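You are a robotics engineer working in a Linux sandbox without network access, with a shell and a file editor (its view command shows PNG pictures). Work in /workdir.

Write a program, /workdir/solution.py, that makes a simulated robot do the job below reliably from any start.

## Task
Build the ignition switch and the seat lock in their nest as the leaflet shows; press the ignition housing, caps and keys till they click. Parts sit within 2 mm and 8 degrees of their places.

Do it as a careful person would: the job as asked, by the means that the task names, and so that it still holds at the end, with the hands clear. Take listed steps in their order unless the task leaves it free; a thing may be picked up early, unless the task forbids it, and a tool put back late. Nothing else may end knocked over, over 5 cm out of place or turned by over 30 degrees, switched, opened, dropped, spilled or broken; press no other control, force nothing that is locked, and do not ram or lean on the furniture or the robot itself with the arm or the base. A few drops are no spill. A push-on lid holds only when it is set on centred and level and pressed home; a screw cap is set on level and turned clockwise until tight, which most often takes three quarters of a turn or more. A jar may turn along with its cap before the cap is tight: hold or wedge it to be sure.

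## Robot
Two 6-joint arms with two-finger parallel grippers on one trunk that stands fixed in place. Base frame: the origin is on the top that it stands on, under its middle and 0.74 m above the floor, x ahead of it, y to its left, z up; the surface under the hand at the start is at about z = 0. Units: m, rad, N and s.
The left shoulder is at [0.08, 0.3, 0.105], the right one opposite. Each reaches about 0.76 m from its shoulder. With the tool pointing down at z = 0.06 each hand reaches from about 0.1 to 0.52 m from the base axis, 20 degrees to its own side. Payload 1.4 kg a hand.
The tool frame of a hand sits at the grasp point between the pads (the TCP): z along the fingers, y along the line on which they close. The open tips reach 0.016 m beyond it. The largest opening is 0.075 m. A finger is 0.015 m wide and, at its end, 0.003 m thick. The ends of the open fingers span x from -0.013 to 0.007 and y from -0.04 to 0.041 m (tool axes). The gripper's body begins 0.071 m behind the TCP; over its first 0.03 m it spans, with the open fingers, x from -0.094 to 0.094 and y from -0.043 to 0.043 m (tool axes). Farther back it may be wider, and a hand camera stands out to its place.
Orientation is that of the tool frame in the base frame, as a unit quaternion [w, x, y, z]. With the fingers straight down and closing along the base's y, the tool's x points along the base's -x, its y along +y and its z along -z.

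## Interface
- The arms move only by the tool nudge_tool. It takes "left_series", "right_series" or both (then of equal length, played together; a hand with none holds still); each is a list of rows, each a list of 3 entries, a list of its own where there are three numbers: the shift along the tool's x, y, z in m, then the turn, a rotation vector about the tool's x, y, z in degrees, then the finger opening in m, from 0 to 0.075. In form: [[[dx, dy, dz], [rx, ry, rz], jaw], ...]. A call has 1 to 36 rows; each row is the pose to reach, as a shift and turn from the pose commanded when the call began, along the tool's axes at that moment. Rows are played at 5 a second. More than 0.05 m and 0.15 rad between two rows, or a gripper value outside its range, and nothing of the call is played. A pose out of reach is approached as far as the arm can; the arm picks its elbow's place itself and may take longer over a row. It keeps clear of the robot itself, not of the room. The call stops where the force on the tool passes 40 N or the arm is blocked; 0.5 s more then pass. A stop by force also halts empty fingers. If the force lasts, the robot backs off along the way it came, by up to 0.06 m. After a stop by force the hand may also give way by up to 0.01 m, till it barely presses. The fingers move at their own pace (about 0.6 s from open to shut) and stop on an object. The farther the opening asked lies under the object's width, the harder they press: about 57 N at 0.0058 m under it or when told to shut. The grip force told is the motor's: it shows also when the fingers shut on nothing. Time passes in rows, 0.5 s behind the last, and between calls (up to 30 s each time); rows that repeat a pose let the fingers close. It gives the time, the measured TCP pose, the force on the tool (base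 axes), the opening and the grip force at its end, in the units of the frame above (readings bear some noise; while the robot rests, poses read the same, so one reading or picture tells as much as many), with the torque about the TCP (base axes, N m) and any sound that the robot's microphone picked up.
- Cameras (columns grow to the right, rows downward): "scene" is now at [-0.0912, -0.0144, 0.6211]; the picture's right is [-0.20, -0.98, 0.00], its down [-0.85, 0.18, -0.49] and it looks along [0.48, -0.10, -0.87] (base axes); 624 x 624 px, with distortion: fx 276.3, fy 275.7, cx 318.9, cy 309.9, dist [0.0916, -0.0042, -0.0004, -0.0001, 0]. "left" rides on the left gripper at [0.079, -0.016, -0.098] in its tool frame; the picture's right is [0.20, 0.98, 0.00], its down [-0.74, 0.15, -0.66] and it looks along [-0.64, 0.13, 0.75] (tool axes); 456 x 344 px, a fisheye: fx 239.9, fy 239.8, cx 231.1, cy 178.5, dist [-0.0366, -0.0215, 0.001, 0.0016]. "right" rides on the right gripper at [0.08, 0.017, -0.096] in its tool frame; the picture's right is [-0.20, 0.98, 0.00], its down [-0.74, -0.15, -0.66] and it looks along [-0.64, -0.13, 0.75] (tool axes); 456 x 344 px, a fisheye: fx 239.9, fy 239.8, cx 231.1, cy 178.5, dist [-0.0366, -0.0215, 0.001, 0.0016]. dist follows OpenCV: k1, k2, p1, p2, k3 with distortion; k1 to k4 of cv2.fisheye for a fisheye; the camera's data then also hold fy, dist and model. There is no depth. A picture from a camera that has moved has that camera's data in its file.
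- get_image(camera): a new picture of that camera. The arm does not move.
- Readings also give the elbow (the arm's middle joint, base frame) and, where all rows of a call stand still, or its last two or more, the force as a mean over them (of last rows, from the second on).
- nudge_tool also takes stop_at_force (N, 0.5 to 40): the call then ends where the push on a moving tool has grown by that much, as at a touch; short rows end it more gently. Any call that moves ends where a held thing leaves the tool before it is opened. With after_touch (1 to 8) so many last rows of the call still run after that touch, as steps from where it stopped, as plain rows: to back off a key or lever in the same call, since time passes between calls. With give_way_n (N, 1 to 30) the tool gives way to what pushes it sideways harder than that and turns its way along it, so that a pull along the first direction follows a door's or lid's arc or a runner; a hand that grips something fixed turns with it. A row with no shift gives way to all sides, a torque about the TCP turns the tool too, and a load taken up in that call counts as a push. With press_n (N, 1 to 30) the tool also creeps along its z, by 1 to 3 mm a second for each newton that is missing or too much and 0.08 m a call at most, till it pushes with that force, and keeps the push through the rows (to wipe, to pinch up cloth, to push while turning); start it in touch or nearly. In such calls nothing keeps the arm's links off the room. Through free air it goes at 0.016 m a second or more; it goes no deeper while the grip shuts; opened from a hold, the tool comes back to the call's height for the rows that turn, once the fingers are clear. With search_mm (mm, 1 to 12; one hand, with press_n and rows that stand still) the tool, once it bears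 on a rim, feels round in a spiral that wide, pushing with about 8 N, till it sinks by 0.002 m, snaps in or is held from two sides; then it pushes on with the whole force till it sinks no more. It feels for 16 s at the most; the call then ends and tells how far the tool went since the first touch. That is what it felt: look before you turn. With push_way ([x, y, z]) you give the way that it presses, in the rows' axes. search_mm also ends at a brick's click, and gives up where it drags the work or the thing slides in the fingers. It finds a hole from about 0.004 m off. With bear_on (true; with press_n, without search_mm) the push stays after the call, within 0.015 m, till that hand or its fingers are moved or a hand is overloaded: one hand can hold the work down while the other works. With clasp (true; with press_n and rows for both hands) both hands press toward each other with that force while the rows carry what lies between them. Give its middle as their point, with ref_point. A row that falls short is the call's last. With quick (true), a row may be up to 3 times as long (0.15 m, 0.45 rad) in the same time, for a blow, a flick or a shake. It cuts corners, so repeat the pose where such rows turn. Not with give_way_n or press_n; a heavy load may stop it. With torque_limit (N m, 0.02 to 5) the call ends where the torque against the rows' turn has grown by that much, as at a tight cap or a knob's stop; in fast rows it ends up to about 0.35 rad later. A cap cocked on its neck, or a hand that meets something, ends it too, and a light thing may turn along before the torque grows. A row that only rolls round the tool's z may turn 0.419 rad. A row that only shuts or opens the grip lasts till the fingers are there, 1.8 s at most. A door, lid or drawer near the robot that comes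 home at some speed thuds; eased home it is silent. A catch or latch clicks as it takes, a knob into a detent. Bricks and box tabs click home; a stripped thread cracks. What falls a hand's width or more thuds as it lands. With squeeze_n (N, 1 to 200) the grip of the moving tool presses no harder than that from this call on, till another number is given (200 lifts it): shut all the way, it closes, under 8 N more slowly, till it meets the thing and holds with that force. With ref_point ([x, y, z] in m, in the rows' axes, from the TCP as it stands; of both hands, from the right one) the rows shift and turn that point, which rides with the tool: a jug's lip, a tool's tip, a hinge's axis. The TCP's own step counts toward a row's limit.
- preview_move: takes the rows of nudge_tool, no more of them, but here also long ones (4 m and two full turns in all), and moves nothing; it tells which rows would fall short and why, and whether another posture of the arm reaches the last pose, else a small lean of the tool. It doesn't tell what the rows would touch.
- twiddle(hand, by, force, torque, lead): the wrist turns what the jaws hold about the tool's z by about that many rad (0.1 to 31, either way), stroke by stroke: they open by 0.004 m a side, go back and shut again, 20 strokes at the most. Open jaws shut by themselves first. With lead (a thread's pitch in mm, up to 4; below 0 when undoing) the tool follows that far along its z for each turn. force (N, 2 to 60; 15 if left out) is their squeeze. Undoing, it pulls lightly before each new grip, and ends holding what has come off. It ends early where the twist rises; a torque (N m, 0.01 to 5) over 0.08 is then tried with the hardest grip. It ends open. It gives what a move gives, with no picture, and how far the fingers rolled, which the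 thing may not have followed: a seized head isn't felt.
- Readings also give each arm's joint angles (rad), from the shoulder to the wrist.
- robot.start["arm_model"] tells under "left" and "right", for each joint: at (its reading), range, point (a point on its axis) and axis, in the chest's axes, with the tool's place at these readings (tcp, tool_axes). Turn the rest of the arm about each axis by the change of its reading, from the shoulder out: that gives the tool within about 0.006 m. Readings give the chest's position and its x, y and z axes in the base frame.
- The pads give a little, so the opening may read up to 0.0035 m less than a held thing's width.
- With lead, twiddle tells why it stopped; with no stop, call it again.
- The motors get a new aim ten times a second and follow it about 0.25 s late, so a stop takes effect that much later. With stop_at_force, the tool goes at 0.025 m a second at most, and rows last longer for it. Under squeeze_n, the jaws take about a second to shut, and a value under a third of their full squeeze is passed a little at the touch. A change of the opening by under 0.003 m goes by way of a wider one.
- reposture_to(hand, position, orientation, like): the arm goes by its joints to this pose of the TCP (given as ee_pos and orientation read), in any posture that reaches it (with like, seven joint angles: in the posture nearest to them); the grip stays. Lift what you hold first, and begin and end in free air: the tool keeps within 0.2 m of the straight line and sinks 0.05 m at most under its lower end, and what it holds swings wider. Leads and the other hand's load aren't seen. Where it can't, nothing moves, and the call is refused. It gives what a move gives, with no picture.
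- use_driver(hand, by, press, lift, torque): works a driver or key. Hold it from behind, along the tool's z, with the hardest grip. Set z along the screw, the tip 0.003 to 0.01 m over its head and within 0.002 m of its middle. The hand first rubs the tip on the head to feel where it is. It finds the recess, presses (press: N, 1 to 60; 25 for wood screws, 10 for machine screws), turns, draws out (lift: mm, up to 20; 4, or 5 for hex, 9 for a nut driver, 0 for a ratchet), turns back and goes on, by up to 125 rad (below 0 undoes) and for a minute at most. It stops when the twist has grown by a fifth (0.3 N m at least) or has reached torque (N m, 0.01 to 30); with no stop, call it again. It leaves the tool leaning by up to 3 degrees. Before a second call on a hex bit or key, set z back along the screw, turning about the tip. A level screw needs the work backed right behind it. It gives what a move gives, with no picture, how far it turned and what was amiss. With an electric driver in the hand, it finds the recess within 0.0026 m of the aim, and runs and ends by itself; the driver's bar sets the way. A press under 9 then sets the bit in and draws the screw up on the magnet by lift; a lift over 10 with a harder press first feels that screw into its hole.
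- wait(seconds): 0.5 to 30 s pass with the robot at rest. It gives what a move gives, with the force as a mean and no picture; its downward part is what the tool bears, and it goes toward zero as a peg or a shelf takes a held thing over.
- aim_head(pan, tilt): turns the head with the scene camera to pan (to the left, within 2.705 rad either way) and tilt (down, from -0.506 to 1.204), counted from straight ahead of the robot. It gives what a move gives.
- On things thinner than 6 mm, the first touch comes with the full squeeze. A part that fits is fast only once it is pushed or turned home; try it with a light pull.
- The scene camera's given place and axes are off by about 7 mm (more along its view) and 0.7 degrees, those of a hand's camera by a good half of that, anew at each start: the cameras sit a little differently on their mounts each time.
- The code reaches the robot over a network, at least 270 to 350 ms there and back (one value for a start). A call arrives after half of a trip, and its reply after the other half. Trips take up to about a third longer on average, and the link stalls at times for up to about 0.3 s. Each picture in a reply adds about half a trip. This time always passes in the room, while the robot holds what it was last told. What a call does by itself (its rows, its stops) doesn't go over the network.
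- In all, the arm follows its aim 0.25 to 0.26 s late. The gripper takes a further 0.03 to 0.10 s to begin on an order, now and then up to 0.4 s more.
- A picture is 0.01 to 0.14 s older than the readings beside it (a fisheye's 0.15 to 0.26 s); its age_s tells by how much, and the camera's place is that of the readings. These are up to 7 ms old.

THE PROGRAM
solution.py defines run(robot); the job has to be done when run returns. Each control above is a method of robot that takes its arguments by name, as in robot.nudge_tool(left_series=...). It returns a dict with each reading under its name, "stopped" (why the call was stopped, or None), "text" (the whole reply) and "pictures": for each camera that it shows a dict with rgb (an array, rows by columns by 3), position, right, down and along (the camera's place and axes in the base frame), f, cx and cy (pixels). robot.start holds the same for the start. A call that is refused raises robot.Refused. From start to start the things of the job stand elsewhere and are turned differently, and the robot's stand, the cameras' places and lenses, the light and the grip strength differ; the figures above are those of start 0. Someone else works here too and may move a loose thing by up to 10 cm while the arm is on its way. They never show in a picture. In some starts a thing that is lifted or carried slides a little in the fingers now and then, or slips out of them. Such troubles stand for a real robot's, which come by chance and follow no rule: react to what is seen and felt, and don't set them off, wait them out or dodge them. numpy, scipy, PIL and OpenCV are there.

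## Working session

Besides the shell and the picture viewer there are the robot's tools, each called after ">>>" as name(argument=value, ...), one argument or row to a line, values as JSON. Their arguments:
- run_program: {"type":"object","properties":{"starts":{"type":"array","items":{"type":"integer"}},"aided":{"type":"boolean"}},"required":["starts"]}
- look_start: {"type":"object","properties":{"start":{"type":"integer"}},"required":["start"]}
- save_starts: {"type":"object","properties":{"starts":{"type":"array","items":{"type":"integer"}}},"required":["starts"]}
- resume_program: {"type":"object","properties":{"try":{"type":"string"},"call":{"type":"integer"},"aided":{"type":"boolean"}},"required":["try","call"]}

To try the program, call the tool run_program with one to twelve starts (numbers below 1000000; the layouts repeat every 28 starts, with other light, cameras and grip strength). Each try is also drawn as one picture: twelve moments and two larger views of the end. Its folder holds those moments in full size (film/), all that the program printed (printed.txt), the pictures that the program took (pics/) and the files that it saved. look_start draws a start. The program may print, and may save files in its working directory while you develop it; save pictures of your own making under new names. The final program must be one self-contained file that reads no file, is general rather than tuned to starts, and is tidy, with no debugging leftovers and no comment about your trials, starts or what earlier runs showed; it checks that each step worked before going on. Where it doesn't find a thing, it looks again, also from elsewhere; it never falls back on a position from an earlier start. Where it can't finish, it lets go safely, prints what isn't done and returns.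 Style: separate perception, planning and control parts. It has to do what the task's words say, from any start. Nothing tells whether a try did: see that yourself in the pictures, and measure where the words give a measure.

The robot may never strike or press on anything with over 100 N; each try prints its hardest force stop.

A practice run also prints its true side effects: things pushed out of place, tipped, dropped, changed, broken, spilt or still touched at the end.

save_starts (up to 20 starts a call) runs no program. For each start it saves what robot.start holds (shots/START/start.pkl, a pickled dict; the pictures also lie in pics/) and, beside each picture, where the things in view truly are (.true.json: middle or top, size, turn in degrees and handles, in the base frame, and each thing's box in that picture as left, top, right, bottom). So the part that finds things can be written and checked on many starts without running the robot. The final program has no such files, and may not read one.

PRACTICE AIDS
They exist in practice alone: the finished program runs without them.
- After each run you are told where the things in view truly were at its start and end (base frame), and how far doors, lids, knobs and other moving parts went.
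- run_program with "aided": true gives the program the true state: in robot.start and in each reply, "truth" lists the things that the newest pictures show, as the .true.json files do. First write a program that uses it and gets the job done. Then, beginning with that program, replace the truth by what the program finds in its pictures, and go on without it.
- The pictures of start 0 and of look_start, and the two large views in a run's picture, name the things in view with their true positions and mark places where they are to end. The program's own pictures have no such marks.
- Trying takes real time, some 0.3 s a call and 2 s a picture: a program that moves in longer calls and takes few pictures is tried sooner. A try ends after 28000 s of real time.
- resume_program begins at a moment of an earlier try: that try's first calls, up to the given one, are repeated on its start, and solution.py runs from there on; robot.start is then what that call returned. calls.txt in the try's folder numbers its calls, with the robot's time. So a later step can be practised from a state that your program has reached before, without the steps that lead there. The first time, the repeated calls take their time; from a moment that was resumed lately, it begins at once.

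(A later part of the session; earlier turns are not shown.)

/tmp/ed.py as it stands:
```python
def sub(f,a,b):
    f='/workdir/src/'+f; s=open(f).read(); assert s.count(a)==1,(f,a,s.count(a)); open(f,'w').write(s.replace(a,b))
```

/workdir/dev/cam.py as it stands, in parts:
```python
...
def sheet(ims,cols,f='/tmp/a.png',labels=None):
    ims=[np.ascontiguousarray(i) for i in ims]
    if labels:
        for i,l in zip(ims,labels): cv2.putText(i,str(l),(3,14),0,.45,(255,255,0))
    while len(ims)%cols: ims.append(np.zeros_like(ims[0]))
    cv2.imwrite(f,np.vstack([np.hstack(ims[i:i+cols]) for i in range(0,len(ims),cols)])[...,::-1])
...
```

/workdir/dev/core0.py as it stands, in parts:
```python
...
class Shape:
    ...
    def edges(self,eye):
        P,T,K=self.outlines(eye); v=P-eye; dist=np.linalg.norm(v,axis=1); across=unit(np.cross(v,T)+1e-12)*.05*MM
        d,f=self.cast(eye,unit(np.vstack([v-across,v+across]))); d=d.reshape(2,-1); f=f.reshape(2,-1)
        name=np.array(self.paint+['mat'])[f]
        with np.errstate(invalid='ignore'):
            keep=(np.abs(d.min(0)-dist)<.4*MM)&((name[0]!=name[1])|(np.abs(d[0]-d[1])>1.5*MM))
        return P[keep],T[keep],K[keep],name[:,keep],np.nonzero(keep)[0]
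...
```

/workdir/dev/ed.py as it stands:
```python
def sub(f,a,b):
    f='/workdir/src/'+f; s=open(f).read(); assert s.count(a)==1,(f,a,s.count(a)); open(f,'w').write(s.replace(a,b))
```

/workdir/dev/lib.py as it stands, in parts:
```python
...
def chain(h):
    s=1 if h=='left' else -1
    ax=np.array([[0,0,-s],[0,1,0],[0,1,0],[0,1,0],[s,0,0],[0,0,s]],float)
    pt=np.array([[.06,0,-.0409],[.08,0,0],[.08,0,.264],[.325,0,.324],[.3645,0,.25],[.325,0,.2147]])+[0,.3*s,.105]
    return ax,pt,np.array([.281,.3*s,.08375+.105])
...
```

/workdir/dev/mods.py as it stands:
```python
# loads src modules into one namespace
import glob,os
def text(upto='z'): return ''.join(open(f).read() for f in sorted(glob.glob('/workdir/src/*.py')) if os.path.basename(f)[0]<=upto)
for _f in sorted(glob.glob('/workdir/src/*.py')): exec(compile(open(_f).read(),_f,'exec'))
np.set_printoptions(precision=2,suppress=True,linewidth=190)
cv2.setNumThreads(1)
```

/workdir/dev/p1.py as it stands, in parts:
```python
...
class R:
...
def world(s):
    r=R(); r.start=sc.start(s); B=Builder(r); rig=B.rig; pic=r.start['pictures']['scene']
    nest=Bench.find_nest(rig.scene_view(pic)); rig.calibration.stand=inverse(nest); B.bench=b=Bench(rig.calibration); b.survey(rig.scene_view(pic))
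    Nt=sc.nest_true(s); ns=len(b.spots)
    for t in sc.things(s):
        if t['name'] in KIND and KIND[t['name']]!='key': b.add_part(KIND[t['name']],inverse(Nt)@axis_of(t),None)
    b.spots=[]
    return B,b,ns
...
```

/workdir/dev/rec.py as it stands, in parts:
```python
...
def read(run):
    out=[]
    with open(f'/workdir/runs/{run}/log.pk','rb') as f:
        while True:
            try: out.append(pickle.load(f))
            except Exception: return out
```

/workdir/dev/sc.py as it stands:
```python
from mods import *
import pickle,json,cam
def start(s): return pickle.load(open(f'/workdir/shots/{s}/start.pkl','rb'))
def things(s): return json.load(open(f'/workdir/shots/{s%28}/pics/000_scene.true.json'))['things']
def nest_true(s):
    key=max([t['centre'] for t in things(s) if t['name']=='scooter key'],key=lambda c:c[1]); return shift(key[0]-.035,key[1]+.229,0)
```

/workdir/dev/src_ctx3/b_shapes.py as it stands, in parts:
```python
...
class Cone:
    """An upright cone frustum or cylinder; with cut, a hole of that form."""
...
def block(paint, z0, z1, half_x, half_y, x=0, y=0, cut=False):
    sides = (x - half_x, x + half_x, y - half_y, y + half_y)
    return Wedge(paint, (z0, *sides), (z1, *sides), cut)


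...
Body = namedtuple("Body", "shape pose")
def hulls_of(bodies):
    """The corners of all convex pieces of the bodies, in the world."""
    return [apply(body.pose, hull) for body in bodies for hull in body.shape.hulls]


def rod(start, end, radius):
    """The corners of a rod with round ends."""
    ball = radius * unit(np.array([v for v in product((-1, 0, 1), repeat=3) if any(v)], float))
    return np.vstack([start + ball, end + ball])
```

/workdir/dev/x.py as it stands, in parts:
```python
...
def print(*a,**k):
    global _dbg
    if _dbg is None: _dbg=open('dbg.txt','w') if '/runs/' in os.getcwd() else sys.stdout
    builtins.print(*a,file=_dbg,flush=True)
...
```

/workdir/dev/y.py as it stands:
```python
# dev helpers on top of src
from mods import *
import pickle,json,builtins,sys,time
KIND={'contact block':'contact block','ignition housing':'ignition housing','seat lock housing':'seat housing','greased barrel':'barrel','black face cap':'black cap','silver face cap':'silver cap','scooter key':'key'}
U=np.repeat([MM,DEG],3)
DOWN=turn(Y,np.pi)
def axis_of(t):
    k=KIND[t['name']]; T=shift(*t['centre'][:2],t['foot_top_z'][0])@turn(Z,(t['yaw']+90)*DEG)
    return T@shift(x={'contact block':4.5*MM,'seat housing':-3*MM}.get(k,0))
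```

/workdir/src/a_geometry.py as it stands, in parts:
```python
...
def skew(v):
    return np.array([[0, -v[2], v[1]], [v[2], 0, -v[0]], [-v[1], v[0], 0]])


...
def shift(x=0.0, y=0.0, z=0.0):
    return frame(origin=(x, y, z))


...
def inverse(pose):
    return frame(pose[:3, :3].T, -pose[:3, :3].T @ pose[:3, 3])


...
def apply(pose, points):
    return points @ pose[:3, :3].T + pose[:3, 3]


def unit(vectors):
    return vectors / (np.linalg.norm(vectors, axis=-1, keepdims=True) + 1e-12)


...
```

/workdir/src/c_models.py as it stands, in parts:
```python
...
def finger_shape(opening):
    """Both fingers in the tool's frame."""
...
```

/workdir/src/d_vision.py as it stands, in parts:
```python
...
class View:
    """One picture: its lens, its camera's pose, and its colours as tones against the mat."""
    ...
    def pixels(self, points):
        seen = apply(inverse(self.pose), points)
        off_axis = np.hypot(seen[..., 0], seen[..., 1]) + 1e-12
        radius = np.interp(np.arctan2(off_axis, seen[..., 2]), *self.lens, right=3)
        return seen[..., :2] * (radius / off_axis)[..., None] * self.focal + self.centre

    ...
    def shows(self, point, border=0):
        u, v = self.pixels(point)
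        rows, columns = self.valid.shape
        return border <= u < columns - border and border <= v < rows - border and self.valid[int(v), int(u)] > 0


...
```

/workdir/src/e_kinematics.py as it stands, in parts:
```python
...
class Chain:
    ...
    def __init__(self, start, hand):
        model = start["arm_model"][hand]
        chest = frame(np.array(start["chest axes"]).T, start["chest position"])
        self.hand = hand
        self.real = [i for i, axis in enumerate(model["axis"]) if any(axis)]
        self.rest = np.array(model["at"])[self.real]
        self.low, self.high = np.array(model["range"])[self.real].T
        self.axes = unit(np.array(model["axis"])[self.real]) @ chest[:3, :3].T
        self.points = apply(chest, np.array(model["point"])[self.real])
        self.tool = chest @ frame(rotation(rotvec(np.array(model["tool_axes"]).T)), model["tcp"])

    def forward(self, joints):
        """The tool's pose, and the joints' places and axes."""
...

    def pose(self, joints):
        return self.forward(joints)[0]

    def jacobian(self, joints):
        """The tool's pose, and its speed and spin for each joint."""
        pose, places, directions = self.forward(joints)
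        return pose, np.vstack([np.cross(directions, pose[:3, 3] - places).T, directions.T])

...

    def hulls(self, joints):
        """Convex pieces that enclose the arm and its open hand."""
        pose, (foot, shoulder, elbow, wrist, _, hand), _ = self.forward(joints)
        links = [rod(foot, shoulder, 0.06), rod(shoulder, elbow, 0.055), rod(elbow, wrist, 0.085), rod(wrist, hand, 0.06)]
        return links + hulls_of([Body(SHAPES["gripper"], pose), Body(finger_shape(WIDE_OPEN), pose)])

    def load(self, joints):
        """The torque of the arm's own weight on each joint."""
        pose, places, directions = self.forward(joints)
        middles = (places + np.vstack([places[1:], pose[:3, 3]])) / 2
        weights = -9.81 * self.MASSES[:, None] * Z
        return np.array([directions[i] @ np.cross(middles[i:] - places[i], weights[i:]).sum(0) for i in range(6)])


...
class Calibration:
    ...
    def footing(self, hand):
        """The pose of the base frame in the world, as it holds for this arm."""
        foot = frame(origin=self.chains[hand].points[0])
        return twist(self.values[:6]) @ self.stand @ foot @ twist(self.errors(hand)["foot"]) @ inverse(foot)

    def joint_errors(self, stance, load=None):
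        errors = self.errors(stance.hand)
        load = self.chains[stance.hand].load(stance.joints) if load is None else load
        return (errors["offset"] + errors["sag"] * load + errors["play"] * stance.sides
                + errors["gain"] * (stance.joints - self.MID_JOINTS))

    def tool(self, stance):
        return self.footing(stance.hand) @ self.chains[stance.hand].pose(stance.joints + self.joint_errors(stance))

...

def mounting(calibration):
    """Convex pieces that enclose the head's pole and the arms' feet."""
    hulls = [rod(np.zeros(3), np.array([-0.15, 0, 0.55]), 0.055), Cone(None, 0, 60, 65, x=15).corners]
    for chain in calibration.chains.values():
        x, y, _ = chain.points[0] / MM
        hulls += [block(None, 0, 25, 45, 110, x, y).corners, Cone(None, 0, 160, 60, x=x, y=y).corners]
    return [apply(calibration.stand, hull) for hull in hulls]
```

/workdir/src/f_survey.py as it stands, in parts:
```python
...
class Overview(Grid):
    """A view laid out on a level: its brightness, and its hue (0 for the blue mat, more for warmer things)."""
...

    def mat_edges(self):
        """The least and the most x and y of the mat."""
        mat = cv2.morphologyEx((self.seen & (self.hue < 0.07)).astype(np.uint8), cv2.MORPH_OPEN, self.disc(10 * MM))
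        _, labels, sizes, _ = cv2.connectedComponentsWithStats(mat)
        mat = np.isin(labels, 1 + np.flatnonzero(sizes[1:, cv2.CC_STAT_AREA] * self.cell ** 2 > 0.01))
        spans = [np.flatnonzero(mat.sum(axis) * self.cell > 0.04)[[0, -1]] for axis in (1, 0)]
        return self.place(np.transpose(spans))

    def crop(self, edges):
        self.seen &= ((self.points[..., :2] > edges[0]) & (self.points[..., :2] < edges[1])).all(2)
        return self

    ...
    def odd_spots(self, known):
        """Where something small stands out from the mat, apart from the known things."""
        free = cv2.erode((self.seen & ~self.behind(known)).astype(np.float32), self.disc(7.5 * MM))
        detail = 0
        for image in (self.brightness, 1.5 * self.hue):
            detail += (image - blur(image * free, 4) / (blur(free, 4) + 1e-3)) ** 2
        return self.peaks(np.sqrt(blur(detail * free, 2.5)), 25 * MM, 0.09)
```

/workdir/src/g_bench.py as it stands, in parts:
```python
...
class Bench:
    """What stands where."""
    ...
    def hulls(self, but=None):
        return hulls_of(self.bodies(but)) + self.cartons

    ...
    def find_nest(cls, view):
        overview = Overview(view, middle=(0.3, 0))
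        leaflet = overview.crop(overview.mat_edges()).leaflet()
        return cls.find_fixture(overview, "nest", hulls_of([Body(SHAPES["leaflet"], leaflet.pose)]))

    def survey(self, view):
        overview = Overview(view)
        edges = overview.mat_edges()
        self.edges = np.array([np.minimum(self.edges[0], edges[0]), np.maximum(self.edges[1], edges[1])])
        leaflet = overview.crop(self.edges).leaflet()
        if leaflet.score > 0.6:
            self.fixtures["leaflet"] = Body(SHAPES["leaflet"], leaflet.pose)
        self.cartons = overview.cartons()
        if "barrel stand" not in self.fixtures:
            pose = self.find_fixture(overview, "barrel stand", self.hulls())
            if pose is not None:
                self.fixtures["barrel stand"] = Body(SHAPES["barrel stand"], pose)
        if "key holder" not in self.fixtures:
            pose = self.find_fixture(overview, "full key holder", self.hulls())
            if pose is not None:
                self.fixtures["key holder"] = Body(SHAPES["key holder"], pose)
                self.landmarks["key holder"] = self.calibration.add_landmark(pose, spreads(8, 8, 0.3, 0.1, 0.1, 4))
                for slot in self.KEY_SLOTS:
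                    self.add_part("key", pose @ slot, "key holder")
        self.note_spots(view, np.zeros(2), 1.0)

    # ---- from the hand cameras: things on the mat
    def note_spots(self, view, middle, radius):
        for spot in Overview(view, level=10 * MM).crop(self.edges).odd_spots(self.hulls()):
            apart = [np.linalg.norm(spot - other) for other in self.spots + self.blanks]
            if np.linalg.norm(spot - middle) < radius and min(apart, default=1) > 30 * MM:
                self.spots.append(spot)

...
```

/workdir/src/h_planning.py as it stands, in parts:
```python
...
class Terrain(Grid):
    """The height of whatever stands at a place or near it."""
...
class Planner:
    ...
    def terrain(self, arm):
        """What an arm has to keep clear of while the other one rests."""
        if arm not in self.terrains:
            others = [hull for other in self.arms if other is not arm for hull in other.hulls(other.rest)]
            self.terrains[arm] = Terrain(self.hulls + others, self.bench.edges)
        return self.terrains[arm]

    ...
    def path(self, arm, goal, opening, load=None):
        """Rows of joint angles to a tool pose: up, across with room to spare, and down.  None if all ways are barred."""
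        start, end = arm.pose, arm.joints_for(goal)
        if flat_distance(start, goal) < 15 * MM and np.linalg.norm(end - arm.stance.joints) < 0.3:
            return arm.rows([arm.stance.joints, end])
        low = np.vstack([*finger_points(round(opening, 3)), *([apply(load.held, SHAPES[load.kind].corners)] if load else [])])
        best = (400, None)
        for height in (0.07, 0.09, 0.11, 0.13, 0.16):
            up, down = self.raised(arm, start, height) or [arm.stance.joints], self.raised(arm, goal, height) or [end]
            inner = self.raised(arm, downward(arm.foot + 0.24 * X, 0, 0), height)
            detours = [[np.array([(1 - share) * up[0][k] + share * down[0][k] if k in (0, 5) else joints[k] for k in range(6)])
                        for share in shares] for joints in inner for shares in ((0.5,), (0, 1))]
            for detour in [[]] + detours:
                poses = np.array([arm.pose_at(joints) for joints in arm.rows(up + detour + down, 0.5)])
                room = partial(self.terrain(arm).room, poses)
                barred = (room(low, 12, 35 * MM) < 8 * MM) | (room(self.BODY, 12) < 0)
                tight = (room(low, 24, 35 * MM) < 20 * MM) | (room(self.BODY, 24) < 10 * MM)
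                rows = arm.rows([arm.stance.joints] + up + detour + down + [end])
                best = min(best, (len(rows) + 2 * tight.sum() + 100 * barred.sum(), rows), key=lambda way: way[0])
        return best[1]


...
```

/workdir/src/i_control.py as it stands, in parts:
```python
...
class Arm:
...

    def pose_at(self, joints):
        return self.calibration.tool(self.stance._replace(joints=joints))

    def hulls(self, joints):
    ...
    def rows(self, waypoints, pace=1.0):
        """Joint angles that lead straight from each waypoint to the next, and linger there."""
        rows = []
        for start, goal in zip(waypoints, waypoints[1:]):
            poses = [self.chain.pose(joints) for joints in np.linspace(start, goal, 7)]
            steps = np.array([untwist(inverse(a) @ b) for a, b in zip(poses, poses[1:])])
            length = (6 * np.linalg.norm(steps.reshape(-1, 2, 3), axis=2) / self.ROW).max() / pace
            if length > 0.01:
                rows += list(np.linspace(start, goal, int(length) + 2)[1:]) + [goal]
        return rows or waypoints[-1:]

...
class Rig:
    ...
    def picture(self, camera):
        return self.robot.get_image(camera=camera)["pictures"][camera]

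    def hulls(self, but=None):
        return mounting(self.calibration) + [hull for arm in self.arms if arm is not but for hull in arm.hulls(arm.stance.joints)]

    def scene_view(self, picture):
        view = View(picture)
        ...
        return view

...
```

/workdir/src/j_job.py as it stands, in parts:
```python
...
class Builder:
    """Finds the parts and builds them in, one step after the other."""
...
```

View /tmp/a.png

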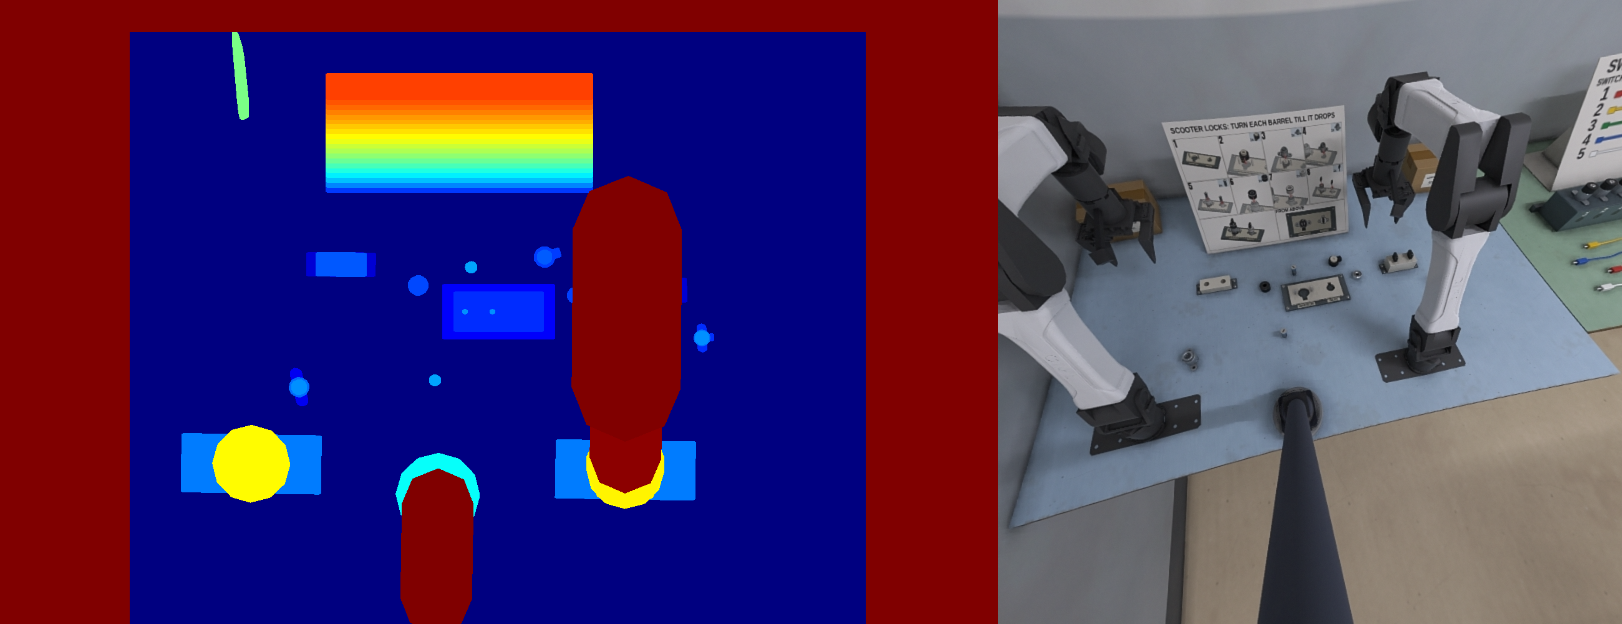

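```bash
cd /workdir/dev; python - <<'E'
from ed import sub
sub('e_kinematics.py','''    def pose(self, joints):
        return self.forward(joints)[0]
''','''    def pose(self, joints):
        """The tool's pose, for one set of joint angles or many."""
        pose = np.eye(4)
        for screw, angle in zip(self.screws, (joints - self.rest).T[..., None, None]):
            pose = pose @ (np.eye(4) + np.sin(angle) * screw + (1 - np.cos(angle)) * screw @ screw)
        return pose @ self.tool
''')
sub('e_kinematics.py','''        self.tool = chest @''','''        self.screws = [np.pad(skew(axis) @ shift(*-point)[:3], ((0, 1), (0, 0))) for axis, point in zip(self.axes, self.points)]
        self.tool = chest @''')
sub('e_kinematics.py','''        weights = -9.81 * self.MASSES[:, None] * Z
        return np.array([directions[i] @ np.cross(middles[i:] - places[i], weights[i:]).sum(0) for i in range(6)])
''','''        borne = np.triu(np.ones((6, 6))) * self.MASSES
        levers = borne @ middles - borne.sum(1)[:, None] * places
        return -9.81 * (directions[:, 0] * levers[:, 1] - directions[:, 1] * levers[:, 0])
''')
sub('i_control.py','''    def pose_at(self, joints):
        return self.calibration.tool(self.stance._replace(joints=joints))
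''','''    def poses_at(self, rows):
        return self.calibration.footing(self.hand) @ self.chain.pose(rows + self.calibration.joint_errors(self.stance))
''')
sub('i_control.py','''poses = [self.chain.pose(joints) for joints in np.linspace(start, goal, 7)]''','''poses = self.chain.pose(np.linspace(start, goal, 7))''')
sub('h_planning.py','''np.array([arm.pose_at(joints) for joints in arm.rows(up + detour + down, 0.5)])''','''arm.poses_at(arm.rows(up + detour + down, 0.5))''')
sub('h_planning.py','''                best = min(best, (len(rows) + 2 * tight.sum() + 100 * barred.sum(), rows), key=lambda way: way[0])
''','''                if not tight.any():
                    return rows
                best = min(best, (len(rows) + 2 * tight.sum() + 100 * barred.sum(), rows), key=lambda way: way[0])
''')
E
cat > /tmp/t.py <<'E'
from p1 import *
B,b,ns=world(0); c=B.rig.arms[0].chain; q=np.array([.3,.6,1.2,1.1,1.4,.5])
print(np.abs(c.pose(q)-c.forward(q)[0]).max(), c.pose(np.array([q,q])).shape)
pose,places,directions=c.forward(q); middles = (places + np.vstack([places[1:], pose[:3, 3]])) / 2; weights = -9.81 * c.MASSES[:, None] * Z
print(c.load(q), np.array([directions[i] @ np.cross(middles[i:] - places[i], weights[i:]).sum(0) for i in range(6)]))
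E
export OMP_NUM_THREADS=1; PYTHONPATH=. python /tmp/t.py; (python p1.py $(seq 0 13) > /tmp/o1 2>&1 & python p1.py $(seq 14 27) > /tmp/o2 2>&1; wait); cat /tmp/o1 /tmp/o2
```

```text
0 16 1 -21/7 -49/10 cal [5, 5] view ......... r4.8S l0.6 l1.9@10 r0.5 r0.8 r0.9 r1.1 r1.0 r0.6 r0.5 22s
1 18 0 -39/9 -51/10 cal [5, 5] view ......... r4.9S l0.7 l0.5 l0.9@10 l0.9 l1.2@10 l1.0 r1.0 r0.6 r0.6 19s
2 16 0 -51/11 -49/10 cal [5, 5] view ......... r5.6@20S l0.6 l0.5 r0.6 l0.9 l1.2!1 r1.0 l1.0 r0.6 r0.6 20s
3 13 0 -30/8 -50/11 cal [5, 5] view ......... l4.9S r0.9 r0.5 l0.7 l0.8 r1.1@10 r1.0 l1.4@10 r0.6 r0.6 19s
4 11 0 -31/8 -49/10 cal [5, 5] view ......... l0.8 l0.7 l0.8 r0.9 l1.1@10 r1.0 r1.0 r0.6 r0.6 14s
5 14 0 -20/7 -50/11 cal [5, 5] view ......... r0.6 r3.0@30 r0.6 r1.0 l2.1@20 r1.0 r1.0 r0.6 r0.5 14s
6 15 0 -50/11 -30/8 cal [5, 5] view ......... l5.2S l0.6 l0.5 r0.7 l0.9 l1.0 r1.3@10 r1.1 r1.4@20 r0.6 24s
7 16 0 -30/8 -50/11 cal [5, 5] view ......... l2.3@10 r0.8@10 r0.7 l0.9 r2.3@10 l1.2 r1.0 r0.6 r0.6 16s
8 15 0 -50/11 -30/8 cal [5, 5] view ......... l0.6 l0.5 r0.8 l0.8 l0.9 l1.0 l1.0 r1.4@20 r0.6 14s
9 20 0 -49/10 -51/11 cal [5, 5] view ......... l4.9S r0.7 l0.6 l1.0 l0.8 l0.9 l1.0 r1.0 r0.9@10 r0.6 18s
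10 21 0 -50/11 -40/9 cal [5, 5] view ......... l1.0 l0.6 l0.6 l0.8 l0.9 r1.3@10 r1.0 r1.4@20 r0.6 14s
11 14 0 -30/8 -50/11 cal [5, 5] view ......... l5.2S r0.6 r0.6 l0.8 r0.8 r1.1@10 r1.0 r1.0 r0.6 r0.6 18s
12 19 0 -39/9 -51/11 cal [5, 5] view ......... l0.6 l0.5 r1.1 l0.8 l0.9 l1.1 r1.0 r0.6 r0.6 15s
13 14 0 -51/11 -49/10 cal [5, 5] view ......... l1.1@10 r0.6 r0.7 l0.8 l0.8 l1.0 r1.0 r0.9@10 r0.6 16s
14 13 1 -50/11 -20/7 cal [5, 5] view ......... l0.6 l0.5 l0.6 l0.8 l1.0 l1.2 r1.1 r1.9@20 r0.9@10 16s
15 13 0 -49/10 -41/9 cal [5, 5] view ......... l0.9 l0.7 r0.6 l0.8 l1.9 r1.0 l1.1 r0.7 r0.6 15s
16 17 0 -29/8 -51/11 cal [5, 5] view ......... r8.6@40S r0.6 l1.5 r0.8 r0.9 r1.1@10 l2.2 r1.0 r0.6 r0.6 16s
17 18 0 -50/11 -50/10 cal [5, 5] view ......... r0.8 l0.7 l1.0 l0.8 l0.9 l1.0 r1.4@10 r0.9@10 r0.6 15s
18 13 0 -50/11 -50/10 cal [5, 5] view ......... l0.8 l0.6 r0.5 l0.9 r0.9 l1.2 l1.1 r0.9@10 r0.6 15s
19 14 1 -49/10 -11/6 cal [5, 5] view ........ l1.1 l0.7 l0.6 l0.8 none l1.1 r1.4@10 l1.4@20 r1.5@20 12s
20 18 0 -30/8 -50/11 cal [5, 5] view ......... l1.3 l0.6 r0.8@10 r0.8 r1.0 r1.0 r1.0 r0.6 r0.6 13s
21 14 0 -31/8 -49/10 cal [5, 5] view ......... l1.0 l0.5 r0.6 l0.9 l4.4@40 l1.1 r1.0 r0.6 r0.6 14s
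22 16 1 -50/11 -10/6 cal [5, 5] view ......... l0.9 l0.5 l1.0 l0.8 l0.9 l1.0 l1.0 r2.0@20 r0.9@10 15s
23 19 0 -51/11 -49/10 cal [5, 5] view ......... l0.7 l0.7 r0.5 r0.9 l0.9 l4.8@40 l1.0 r0.9@10 r0.6 16s
24 24 0 -30/8 -50/10 cal [5, 5] view ......... l0.6 l0.9@10 XXX l0.8 l1.0 l1.0 r1.0 r0.6 r0.6 13s
25 14 0 -50/11 -50/11 cal [5, 5] view ......... r5.0S l0.6 r0.8@10 l1.3 l0.9 l0.9 l1.0 r1.0 r0.9@10 r0.6 20s
26 8 0 -40/9 -50/11 cal [5, 5] view ......... r1.0@10 r0.8@10 r0.7 l0.8 l4.5@40 l1.0 r1.0 r0.9@10 r0.6 14s
27 19 0 -50/11 -30/8 cal [5, 5] view ......... l1.3 l0.6 r1.1 l0.8 l3.5@40 l1.0 r1.5@10 r1.4@20 r0.6 15sTraceback (most recent call last):
  File "/tmp/t.py", line 1, in <module>
    from p1 import *
  File "/workdir/dev/p1.py", line 2, in <module>
    from y import *
  File "/workdir/dev/y.py", line 2, in <module>
    from mods import *
  File "/workdir/dev/mods.py", line 4, in <module>
    for _f in sorted(glob.glob('/workdir/src/*.py')): exec(compile(open(_f).read(),_f,'exec'))
                                                      ~~~~^^^^^^^^^^^^^^^^^^^^^^^^^^^^^^^^^^^^
  File "/workdir/src/a_geometry.py", line 12, in <module>
    import cv2
ModuleNotFoundError: No module named 'cv2'
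```

```bash
cd /workdir/dev; sed -i '1i import sys; sys.path.insert(0,"/workdir/dev")' /tmp/t.py; export OMP_NUM_THREADS=1; python /tmp/t.py; cat > p3.py <<'E'
from p1 import *
ims=[]
for s,kind in ((24,'seat housing'),(2,'black cap'),(16,'contact block'),(21,'barrel'),(23,'black cap'),(26,'barrel')):
    r=R(); r.start=sc.start(s); B=Builder(r); rig=B.rig; pic=r.start['pictures']['scene']
    nest=Bench.find_nest(rig.scene_view(pic)); rig.calibration.stand=inverse(nest); B.bench=b=Bench(rig.calibration); v=rig.scene_view(pic); b.survey(v)
    im=np.ascontiguousarray(pic['rgb'])
    for sp in b.spots: cv2.circle(im,tuple(v.pixels(np.append(sp,.01)).astype(int)),9,(255,0,0),1)
    for t in sc.things(s):
        if KIND.get(t['name'])==kind:
            T=inverse(sc.nest_true(s))@axis_of(t); cv2.circle(im,tuple(v.pixels(T[:3,3]+[0,0,.01]).astype(int)),13,(0,255,0),1); print(s,kind,t['centre'],T[:2,3],b.edges.ravel(),b.fixtures['leaflet'].pose[:2,3])
    ims.append(im[100:560])
sc.cam.sheet(ims,3)
E
python p3.py
```

```text
2.917110997202599e-14 (2, 4, 4)
[ 0.   10.68  5.78  0.46  0.22 -0.04] [ 0.   10.68  5.78  0.46  0.22 -0.04]
24 seat housing [0.098, 0.012, 0.015] [-0.15  0.06] [-0.36 -0.62  0.46  0.61] [ 0.17 -0.04]
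2 black cap [0.278, -0.111, 0.008] [ 0.03 -0.11] [-0.35 -0.61  0.45  0.6 ] [0.21 0.03]
16 contact block [0.157, -0.261, 0.01] [-0.14 -0.2 ] [-0.35 -0.6   0.45  0.61] [0.14 0.06]
21 barrel [0.529, 0.143, 0.017] [0.23 0.2 ] [-0.35 -0.61  0.45  0.59] [ 0.19 -0.05]
21 barrel [0.239, 0.211, 0.017] [-0.06  0.26] [-0.35 -0.61  0.45  0.59] [ 0.19 -0.05]
23 black cap [0.096, -0.027, 0.008] [-0.2  -0.02] [-0.35 -0.61  0.45  0.6 ] [0.2  0.05]
26 barrel [0.327, 0.21, 0.017] [0.03 0.21] [-0.35 -0.6   0.45  0.6 ] [ 0.2  -0.04]
26 barrel [0.132, 0.227, 0.017] [-0.17  0.23] [-0.35 -0.6   0.45  0.6 ] [ 0.2  -0.04]
```

View /tmp/a.png

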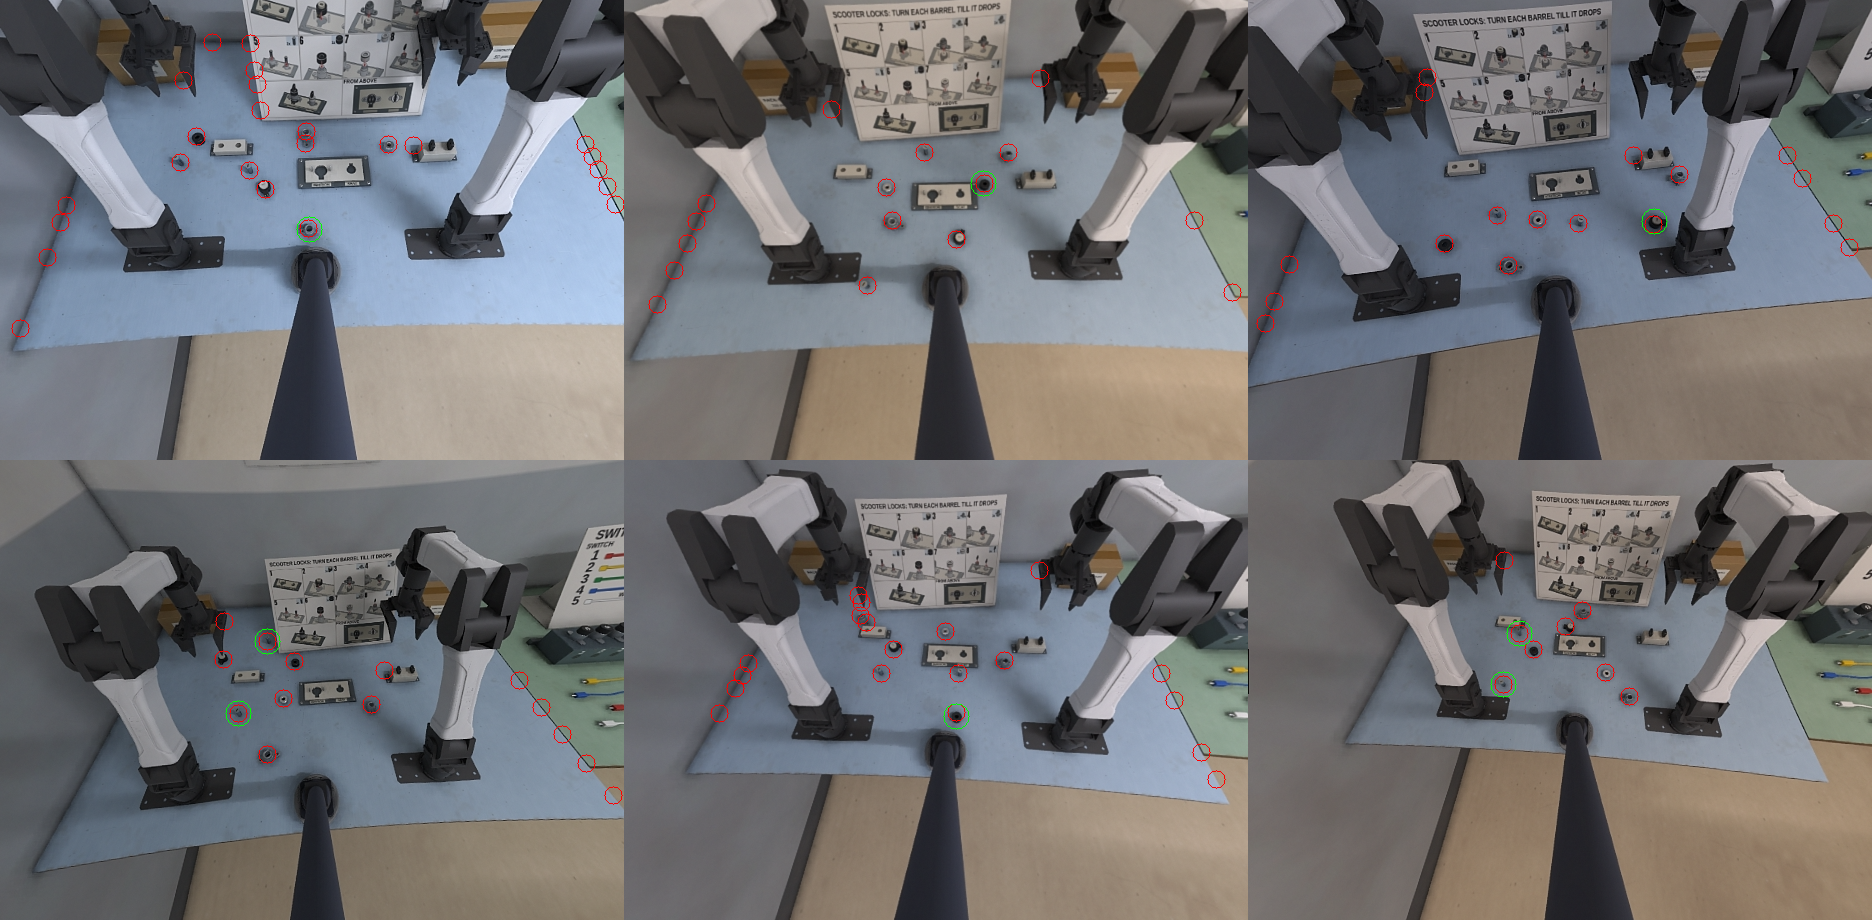

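```bash
cd /workdir/dev; cat > p4.py <<'E'
from y import *
import sc
ims=[]
def ring(im,v,c,r,col,k,o):
    a=np.linspace(0,2*np.pi,40); P=np.array(c)+r*np.c_[np.cos(a),np.sin(a),0*a]; uv=(v.pixels(P)-o+.5)*k
    cv2.polylines(im,[uv.astype(np.int32)],False,col,1)
for s in (24,21,5):
    S=sc.start(s); v=View(S['pictures']['scene']); print(v.eye)
    for c in ([0,0,0],[.06,.3,0]):
        o=(v.pixels(np.array(c,float))-[55,55 if c[1]==0 else 80]).astype(int); k=5
        im=cv2.resize(sc.cam.gam(S['pictures']['scene']['rgb'][o[1]:o[1]+110,o[0]:o[0]+110],.6),None,fx=k,fy=k,interpolation=cv2.INTER_CUBIC)
        if c[1]==0:
            ring(im,v,[0,0,0],.055,(255,0,0),k,o)
            for z in (.05,.1,.2,.3): ring(im,v,[-.27*z,0,z],.03,(0,255,0),k,o)
        else:
            for z in (0,.05,.105): ring(im,v,[.06,.3,z],.04,(0,255,0),k,o)
        ims.append(im)
sc.cam.sheet(ims[::2]+ims[1::2],3)
E
OMP_NUM_THREADS=1 python p4.py
```

```text
[-0.1  -0.    0.61]
[-0.08 -0.01  0.63]
[-0.08 -0.01  0.63]
```

View /tmp/a.png

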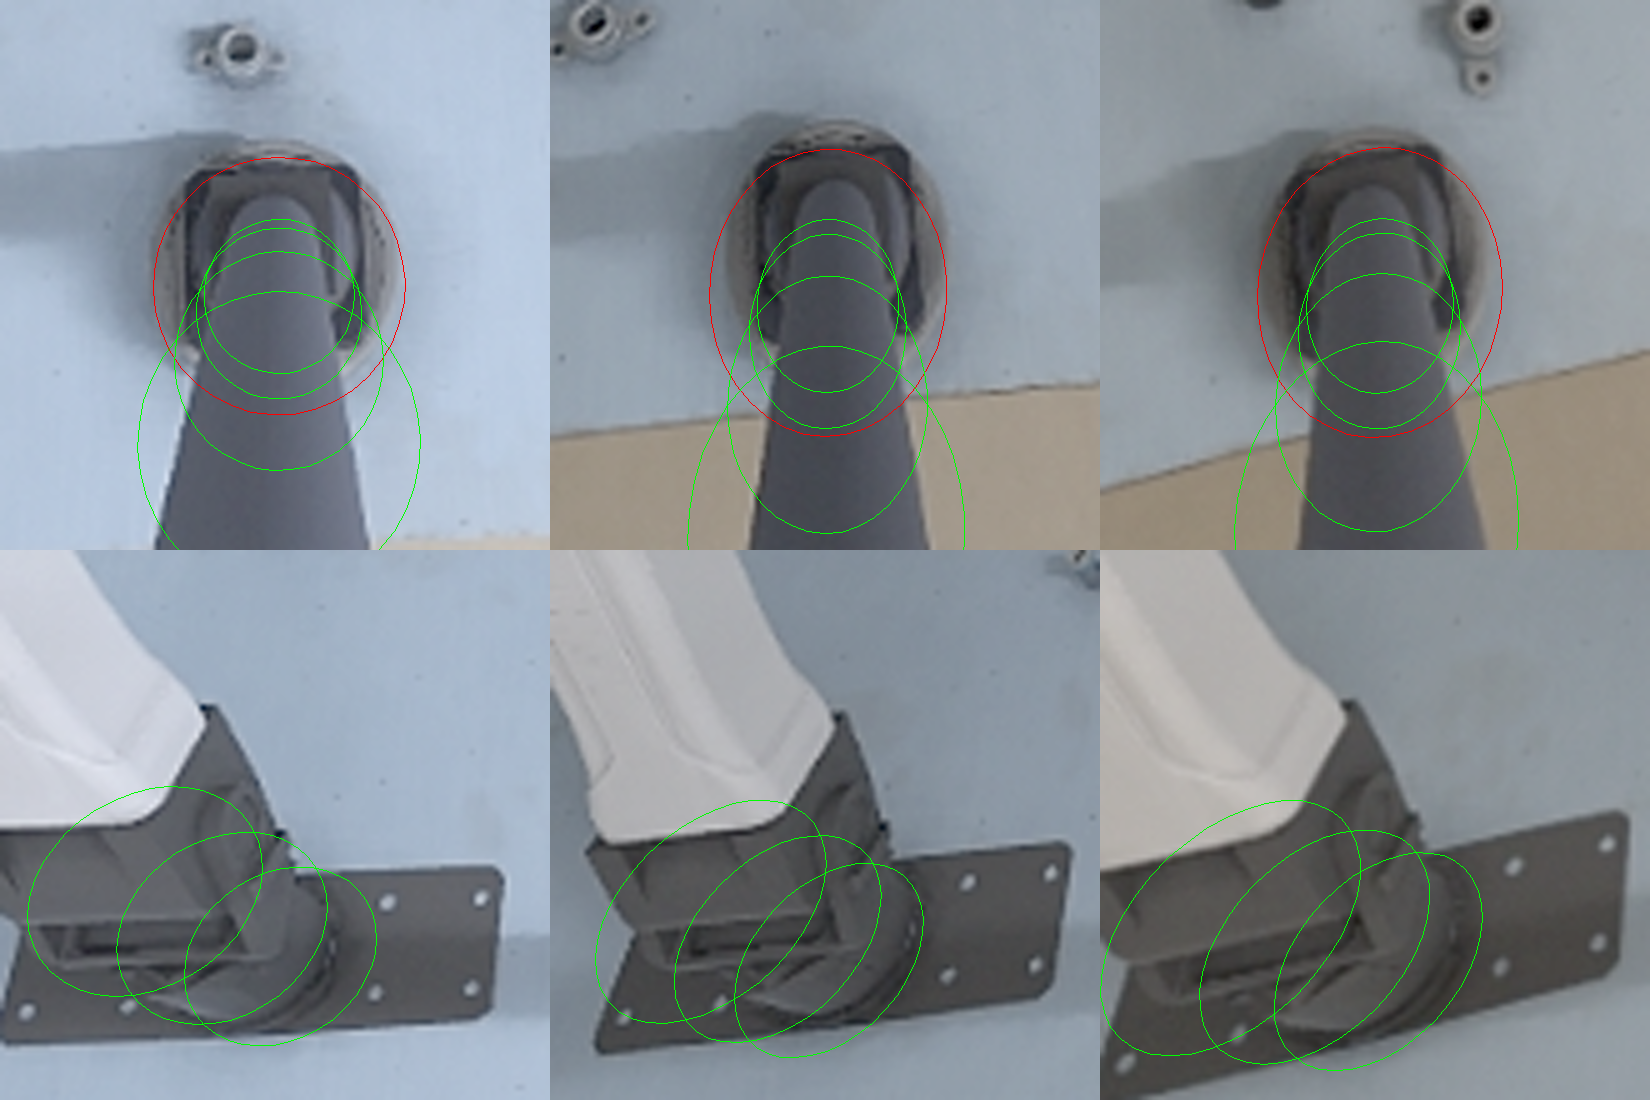

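```bash
cd /workdir/dev; cat > p5.py <<'E'
from y import *
import rec,glob,cam
ims=[]
for run in sorted(os.path.basename(r) for r in glob.glob('/workdir/runs/0[01]*')):
    if not os.path.exists(f'/workdir/runs/{run}/log.pk'): continue
    n=0
    for name,kw,r in rec.read(run):
        for h,p in r.get('pictures',{}).items():
            if h=='scene': continue
            v=View(p)
            if v.shows(np.array([0,0,.04]),25) and n<2:
                n+=1; im=cam.gam(np.ascontiguousarray(p['rgb']),.7); a=np.linspace(0,2*np.pi,40)
                for z,rr in ((0,.055),(.04,.04),(.1,.025),(.15,.025),(.2,.025)):
                    cv2.polylines(im,[v.pixels(np.array([.015-.3*z,0,z])+rr*np.c_[np.cos(a),np.sin(a),0*a]).astype(np.int32)],False,(0,255,0),1)
                ims.append(im)
print(len(ims)); cam.sheet(ims[:8],4)
E
OMP_NUM_THREADS=1 python p5.py
```

```text
6
```

View /tmp/a.png

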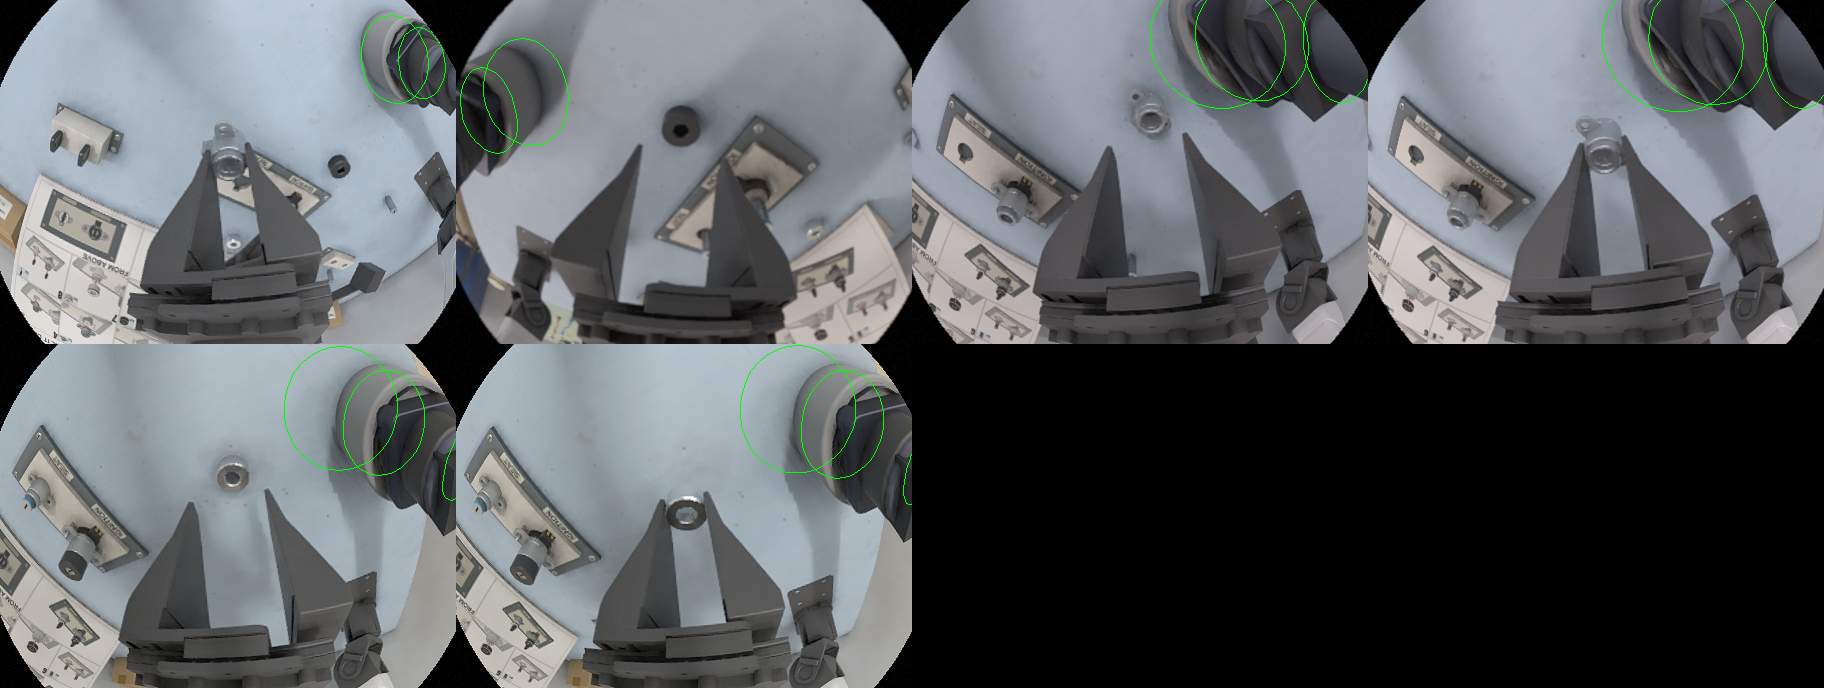

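```bash
cd /workdir/dev; python - <<'E'
from ed import sub
s=open('/workdir/src/e_kinematics.py').read(); i=s.index('\n\ndef mounting')
open('/workdir/src/e_kinematics.py','w').write(s[:i]+'''

def mounting(calibration, margin=0):
    """Convex pieces that enclose the head's pole and the arms' feet, with a margin in millimetres."""
    solids = [Cone(None, 0, 35, 54 + margin), block(None, 0, 95, 38, 38)]
    for chain in calibration.chains.values():
        x, y, _ = chain.points[0] / MM
        solids += [block(None, 0, 12, 38 + margin, 102 + margin, x, y), Cone(None, 0, 150, 48 + margin, x=x, y=y)]
    pole = rod(np.array([0, 0, 0.08]), np.array([-0.15, 0, 0.55]), (22 + 2 * margin) * MM)
    return [apply(calibration.stand, hull) for hull in [pole] + [solid.corners for solid in solids]]
''')
sub('e_kinematics.py','''    def hulls(self, joints):
        """Convex pieces that enclose the arm and its open hand."""
        pose, (foot, shoulder, elbow, wrist, _, hand), _ = self.forward(joints)
        links = [rod(foot, shoulder, 0.06), rod(shoulder, elbow, 0.055), rod(elbow, wrist, 0.085), rod(wrist, hand, 0.06)]
        return links + hulls_of([Body(SHAPES["gripper"], pose), Body(finger_shape(WIDE_OPEN), pose)])
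''','''    def hulls(self, joints, margin):
        """Convex pieces that enclose the arm and its open hand, with a margin in millimetres."""
        pose, (foot, shoulder, elbow, wrist, _, hand), _ = self.forward(joints)
        links = ((foot, shoulder, 45), (shoulder, elbow, 40), (elbow, wrist, 70), (wrist, hand, 45))
        parts = hulls_of([Body(SHAPES["gripper"], pose), Body(finger_shape(WIDE_OPEN), pose)])
        return [rod(a, b, (radius + margin) * MM) for a, b, radius in links] + [grown(hull, margin * MM) for hull in parts]
''')
sub('b_shapes.py','''def rod(start, end, radius):
    """The corners of a rod with round ends."""
    ball = radius * unit(np.array([v for v in product((-1, 0, 1), repeat=3) if any(v)], float))
    return np.vstack([start + ball, end + ball])
''','''def grown(hull, margin):
    """The corners of a convex piece with a margin all round."""
    ball = margin * unit(np.array([v for v in product((-1, 0, 1), repeat=3) if any(v)], float))
    return (np.asarray(hull)[:, None] + ball).reshape(-1, 3)
''')
sub('e_kinematics.py','''[rod(a, b, (radius + margin) * MM) for''','''[grown([a, b], (radius + margin) * MM) for''')
sub('e_kinematics.py','''rod(np.array([0, 0, 0.08]), np.array([-0.15, 0, 0.55]), (22''','''grown([(0, 0, 0.08), (-0.15, 0, 0.55)], (22''')
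sub('i_control.py','''    def hulls(self, joints):
        return [apply(self.calibration.stand, hull) for hull in self.chain.hulls(joints)]''','''    def hulls(self, joints, margin=0):
        return [apply(self.calibration.stand, hull) for hull in self.chain.hulls(joints, margin)]''')
sub('i_control.py','''        return mounting(self.calibration) + [hull for arm in self.arms if arm is not but for hull in arm.hulls(arm.stance.joints)]''','''        """What of the robot may show in a picture."""
        arms = [hull for arm in self.arms if arm is not but for hull in arm.hulls(arm.stance.joints, 15)]
        return mounting(self.calibration, 12) + arms''')
sub('h_planning.py','''            self.terrains[arm] = Terrain(self.hulls + others, self.bench.edges)''','''            low = [hull for hull in others if hull[:, 2].min() < 0.22]
            self.terrains[arm] = Terrain(self.hulls + low, self.bench.edges)''')
sub('g_bench.py','''        self.note_spots(view, np.zeros(2), 1.0)
''','''        self.spots = [spot for spot in self.spots if not overview.has_seen(spot)]
        self.note_spots(view, np.zeros(2), 1.0)
''')
sub('g_bench.py','''        for spot in Overview(view, level=10 * MM).crop(self.edges).odd_spots(self.hulls()):
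''','''        known = self.hulls() + [grown(hull, 10 * MM) for name, body in self.fixtures.items() if name == "leaflet"
                                for hull in hulls_of([body])]
        for spot in Overview(view, level=10 * MM).crop(self.edges + [[0.035], [-0.035]]).odd_spots(known):
''')
sub('f_survey.py','''    def mat_edges(self):''','''    def has_seen(self, spot):
        """Whether the spot and all round it are in sight."""
        return self.seen[np.linalg.norm(self.points[..., :2] - spot, axis=2) < 25 * MM].all()

    def mat_edges(self):''')
E
export OMP_NUM_THREADS=1; (python p1.py 24 2 16 21 23 26 > /tmp/o1 2>&1 & python p1.py 27 5 7 6 19 14 > /tmp/o2 2>&1; wait); cat /tmp/o1 /tmp/o2
```

```text
24 11 0 -30/8 -50/10 cal [5, 5] view ......... l0.6 l0.9@10 r1.5 l0.8 l1.0 l1.0 r1.0 r0.6 r0.6 13s
2 7 0 -51/11 -49/10 cal [5, 5] view ......... r5.0S l0.9 l0.5 r0.6 l0.9 l0.9!2 r1.0 l1.0 r0.6 r0.6 18s
16 8 0 -29/8 -51/11 cal [5, 5] view ......... r6.5@10S r0.6 r0.6 r0.8 r0.9 r1.1@10 l1.2 r1.0 r0.6 r0.6 17s
21 8 0 -31/8 -49/10 cal [5, 5] view ......... l1.0 l0.5 r0.6 l0.9 l4.4@40 l1.1 r1.0 r0.6 r0.6 14s
23 8 0 -51/11 -49/10 cal [5, 5] view ......... l0.7 l0.7 r0.5 l0.8 r0.8 l2.6@30 l1.0 r0.9@10 r0.6 14s
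26 7 0 -40/9 -50/11 cal [5, 5] view ......... r1.0@10 r0.8@10 r0.7 l0.8 r3.4@40 l1.0 r1.0 r0.9@10 r0.6 15s
27 9 0 -50/11 -30/8 cal [5, 5] view ......... l1.3 l0.6 r1.1 l0.8 l3.5@40 l1.0 r1.1 r1.4@20 r0.6 15s
5 10 0 -20/7 -50/11 cal [5, 5] view ......... r0.6 r1.3@20 r0.6 r1.0 l2.1@20 r1.0 r1.0 r0.6 r0.5 14s
7 9 0 -30/8 -50/11 cal [5, 5] view ......... l2.3@10 r0.8@10 r0.7 l0.9 l1.1@10 l1.2 r1.0 r0.6 r0.6 14s
6 8 0 -50/11 -30/8 cal [5, 5] view ......... l1.3@10 l0.5 r0.7 l0.9 l1.0 r1.3@10 r1.1 r1.4@20 r0.6 14s
19 8 1 -49/10 -11/6 cal [5, 5] view ........ l1.1 l0.5 l0.6 l0.8 none l1.1 r1.4@10 l1.4@20 r1.5@20 12s
14 10 1 -50/11 -20/7 cal [5, 5] view ......... l0.6 l0.5 l0.6 l0.8 l0.9 l1.2 r1.1 r1.9@20 r0.9@10 13s
```

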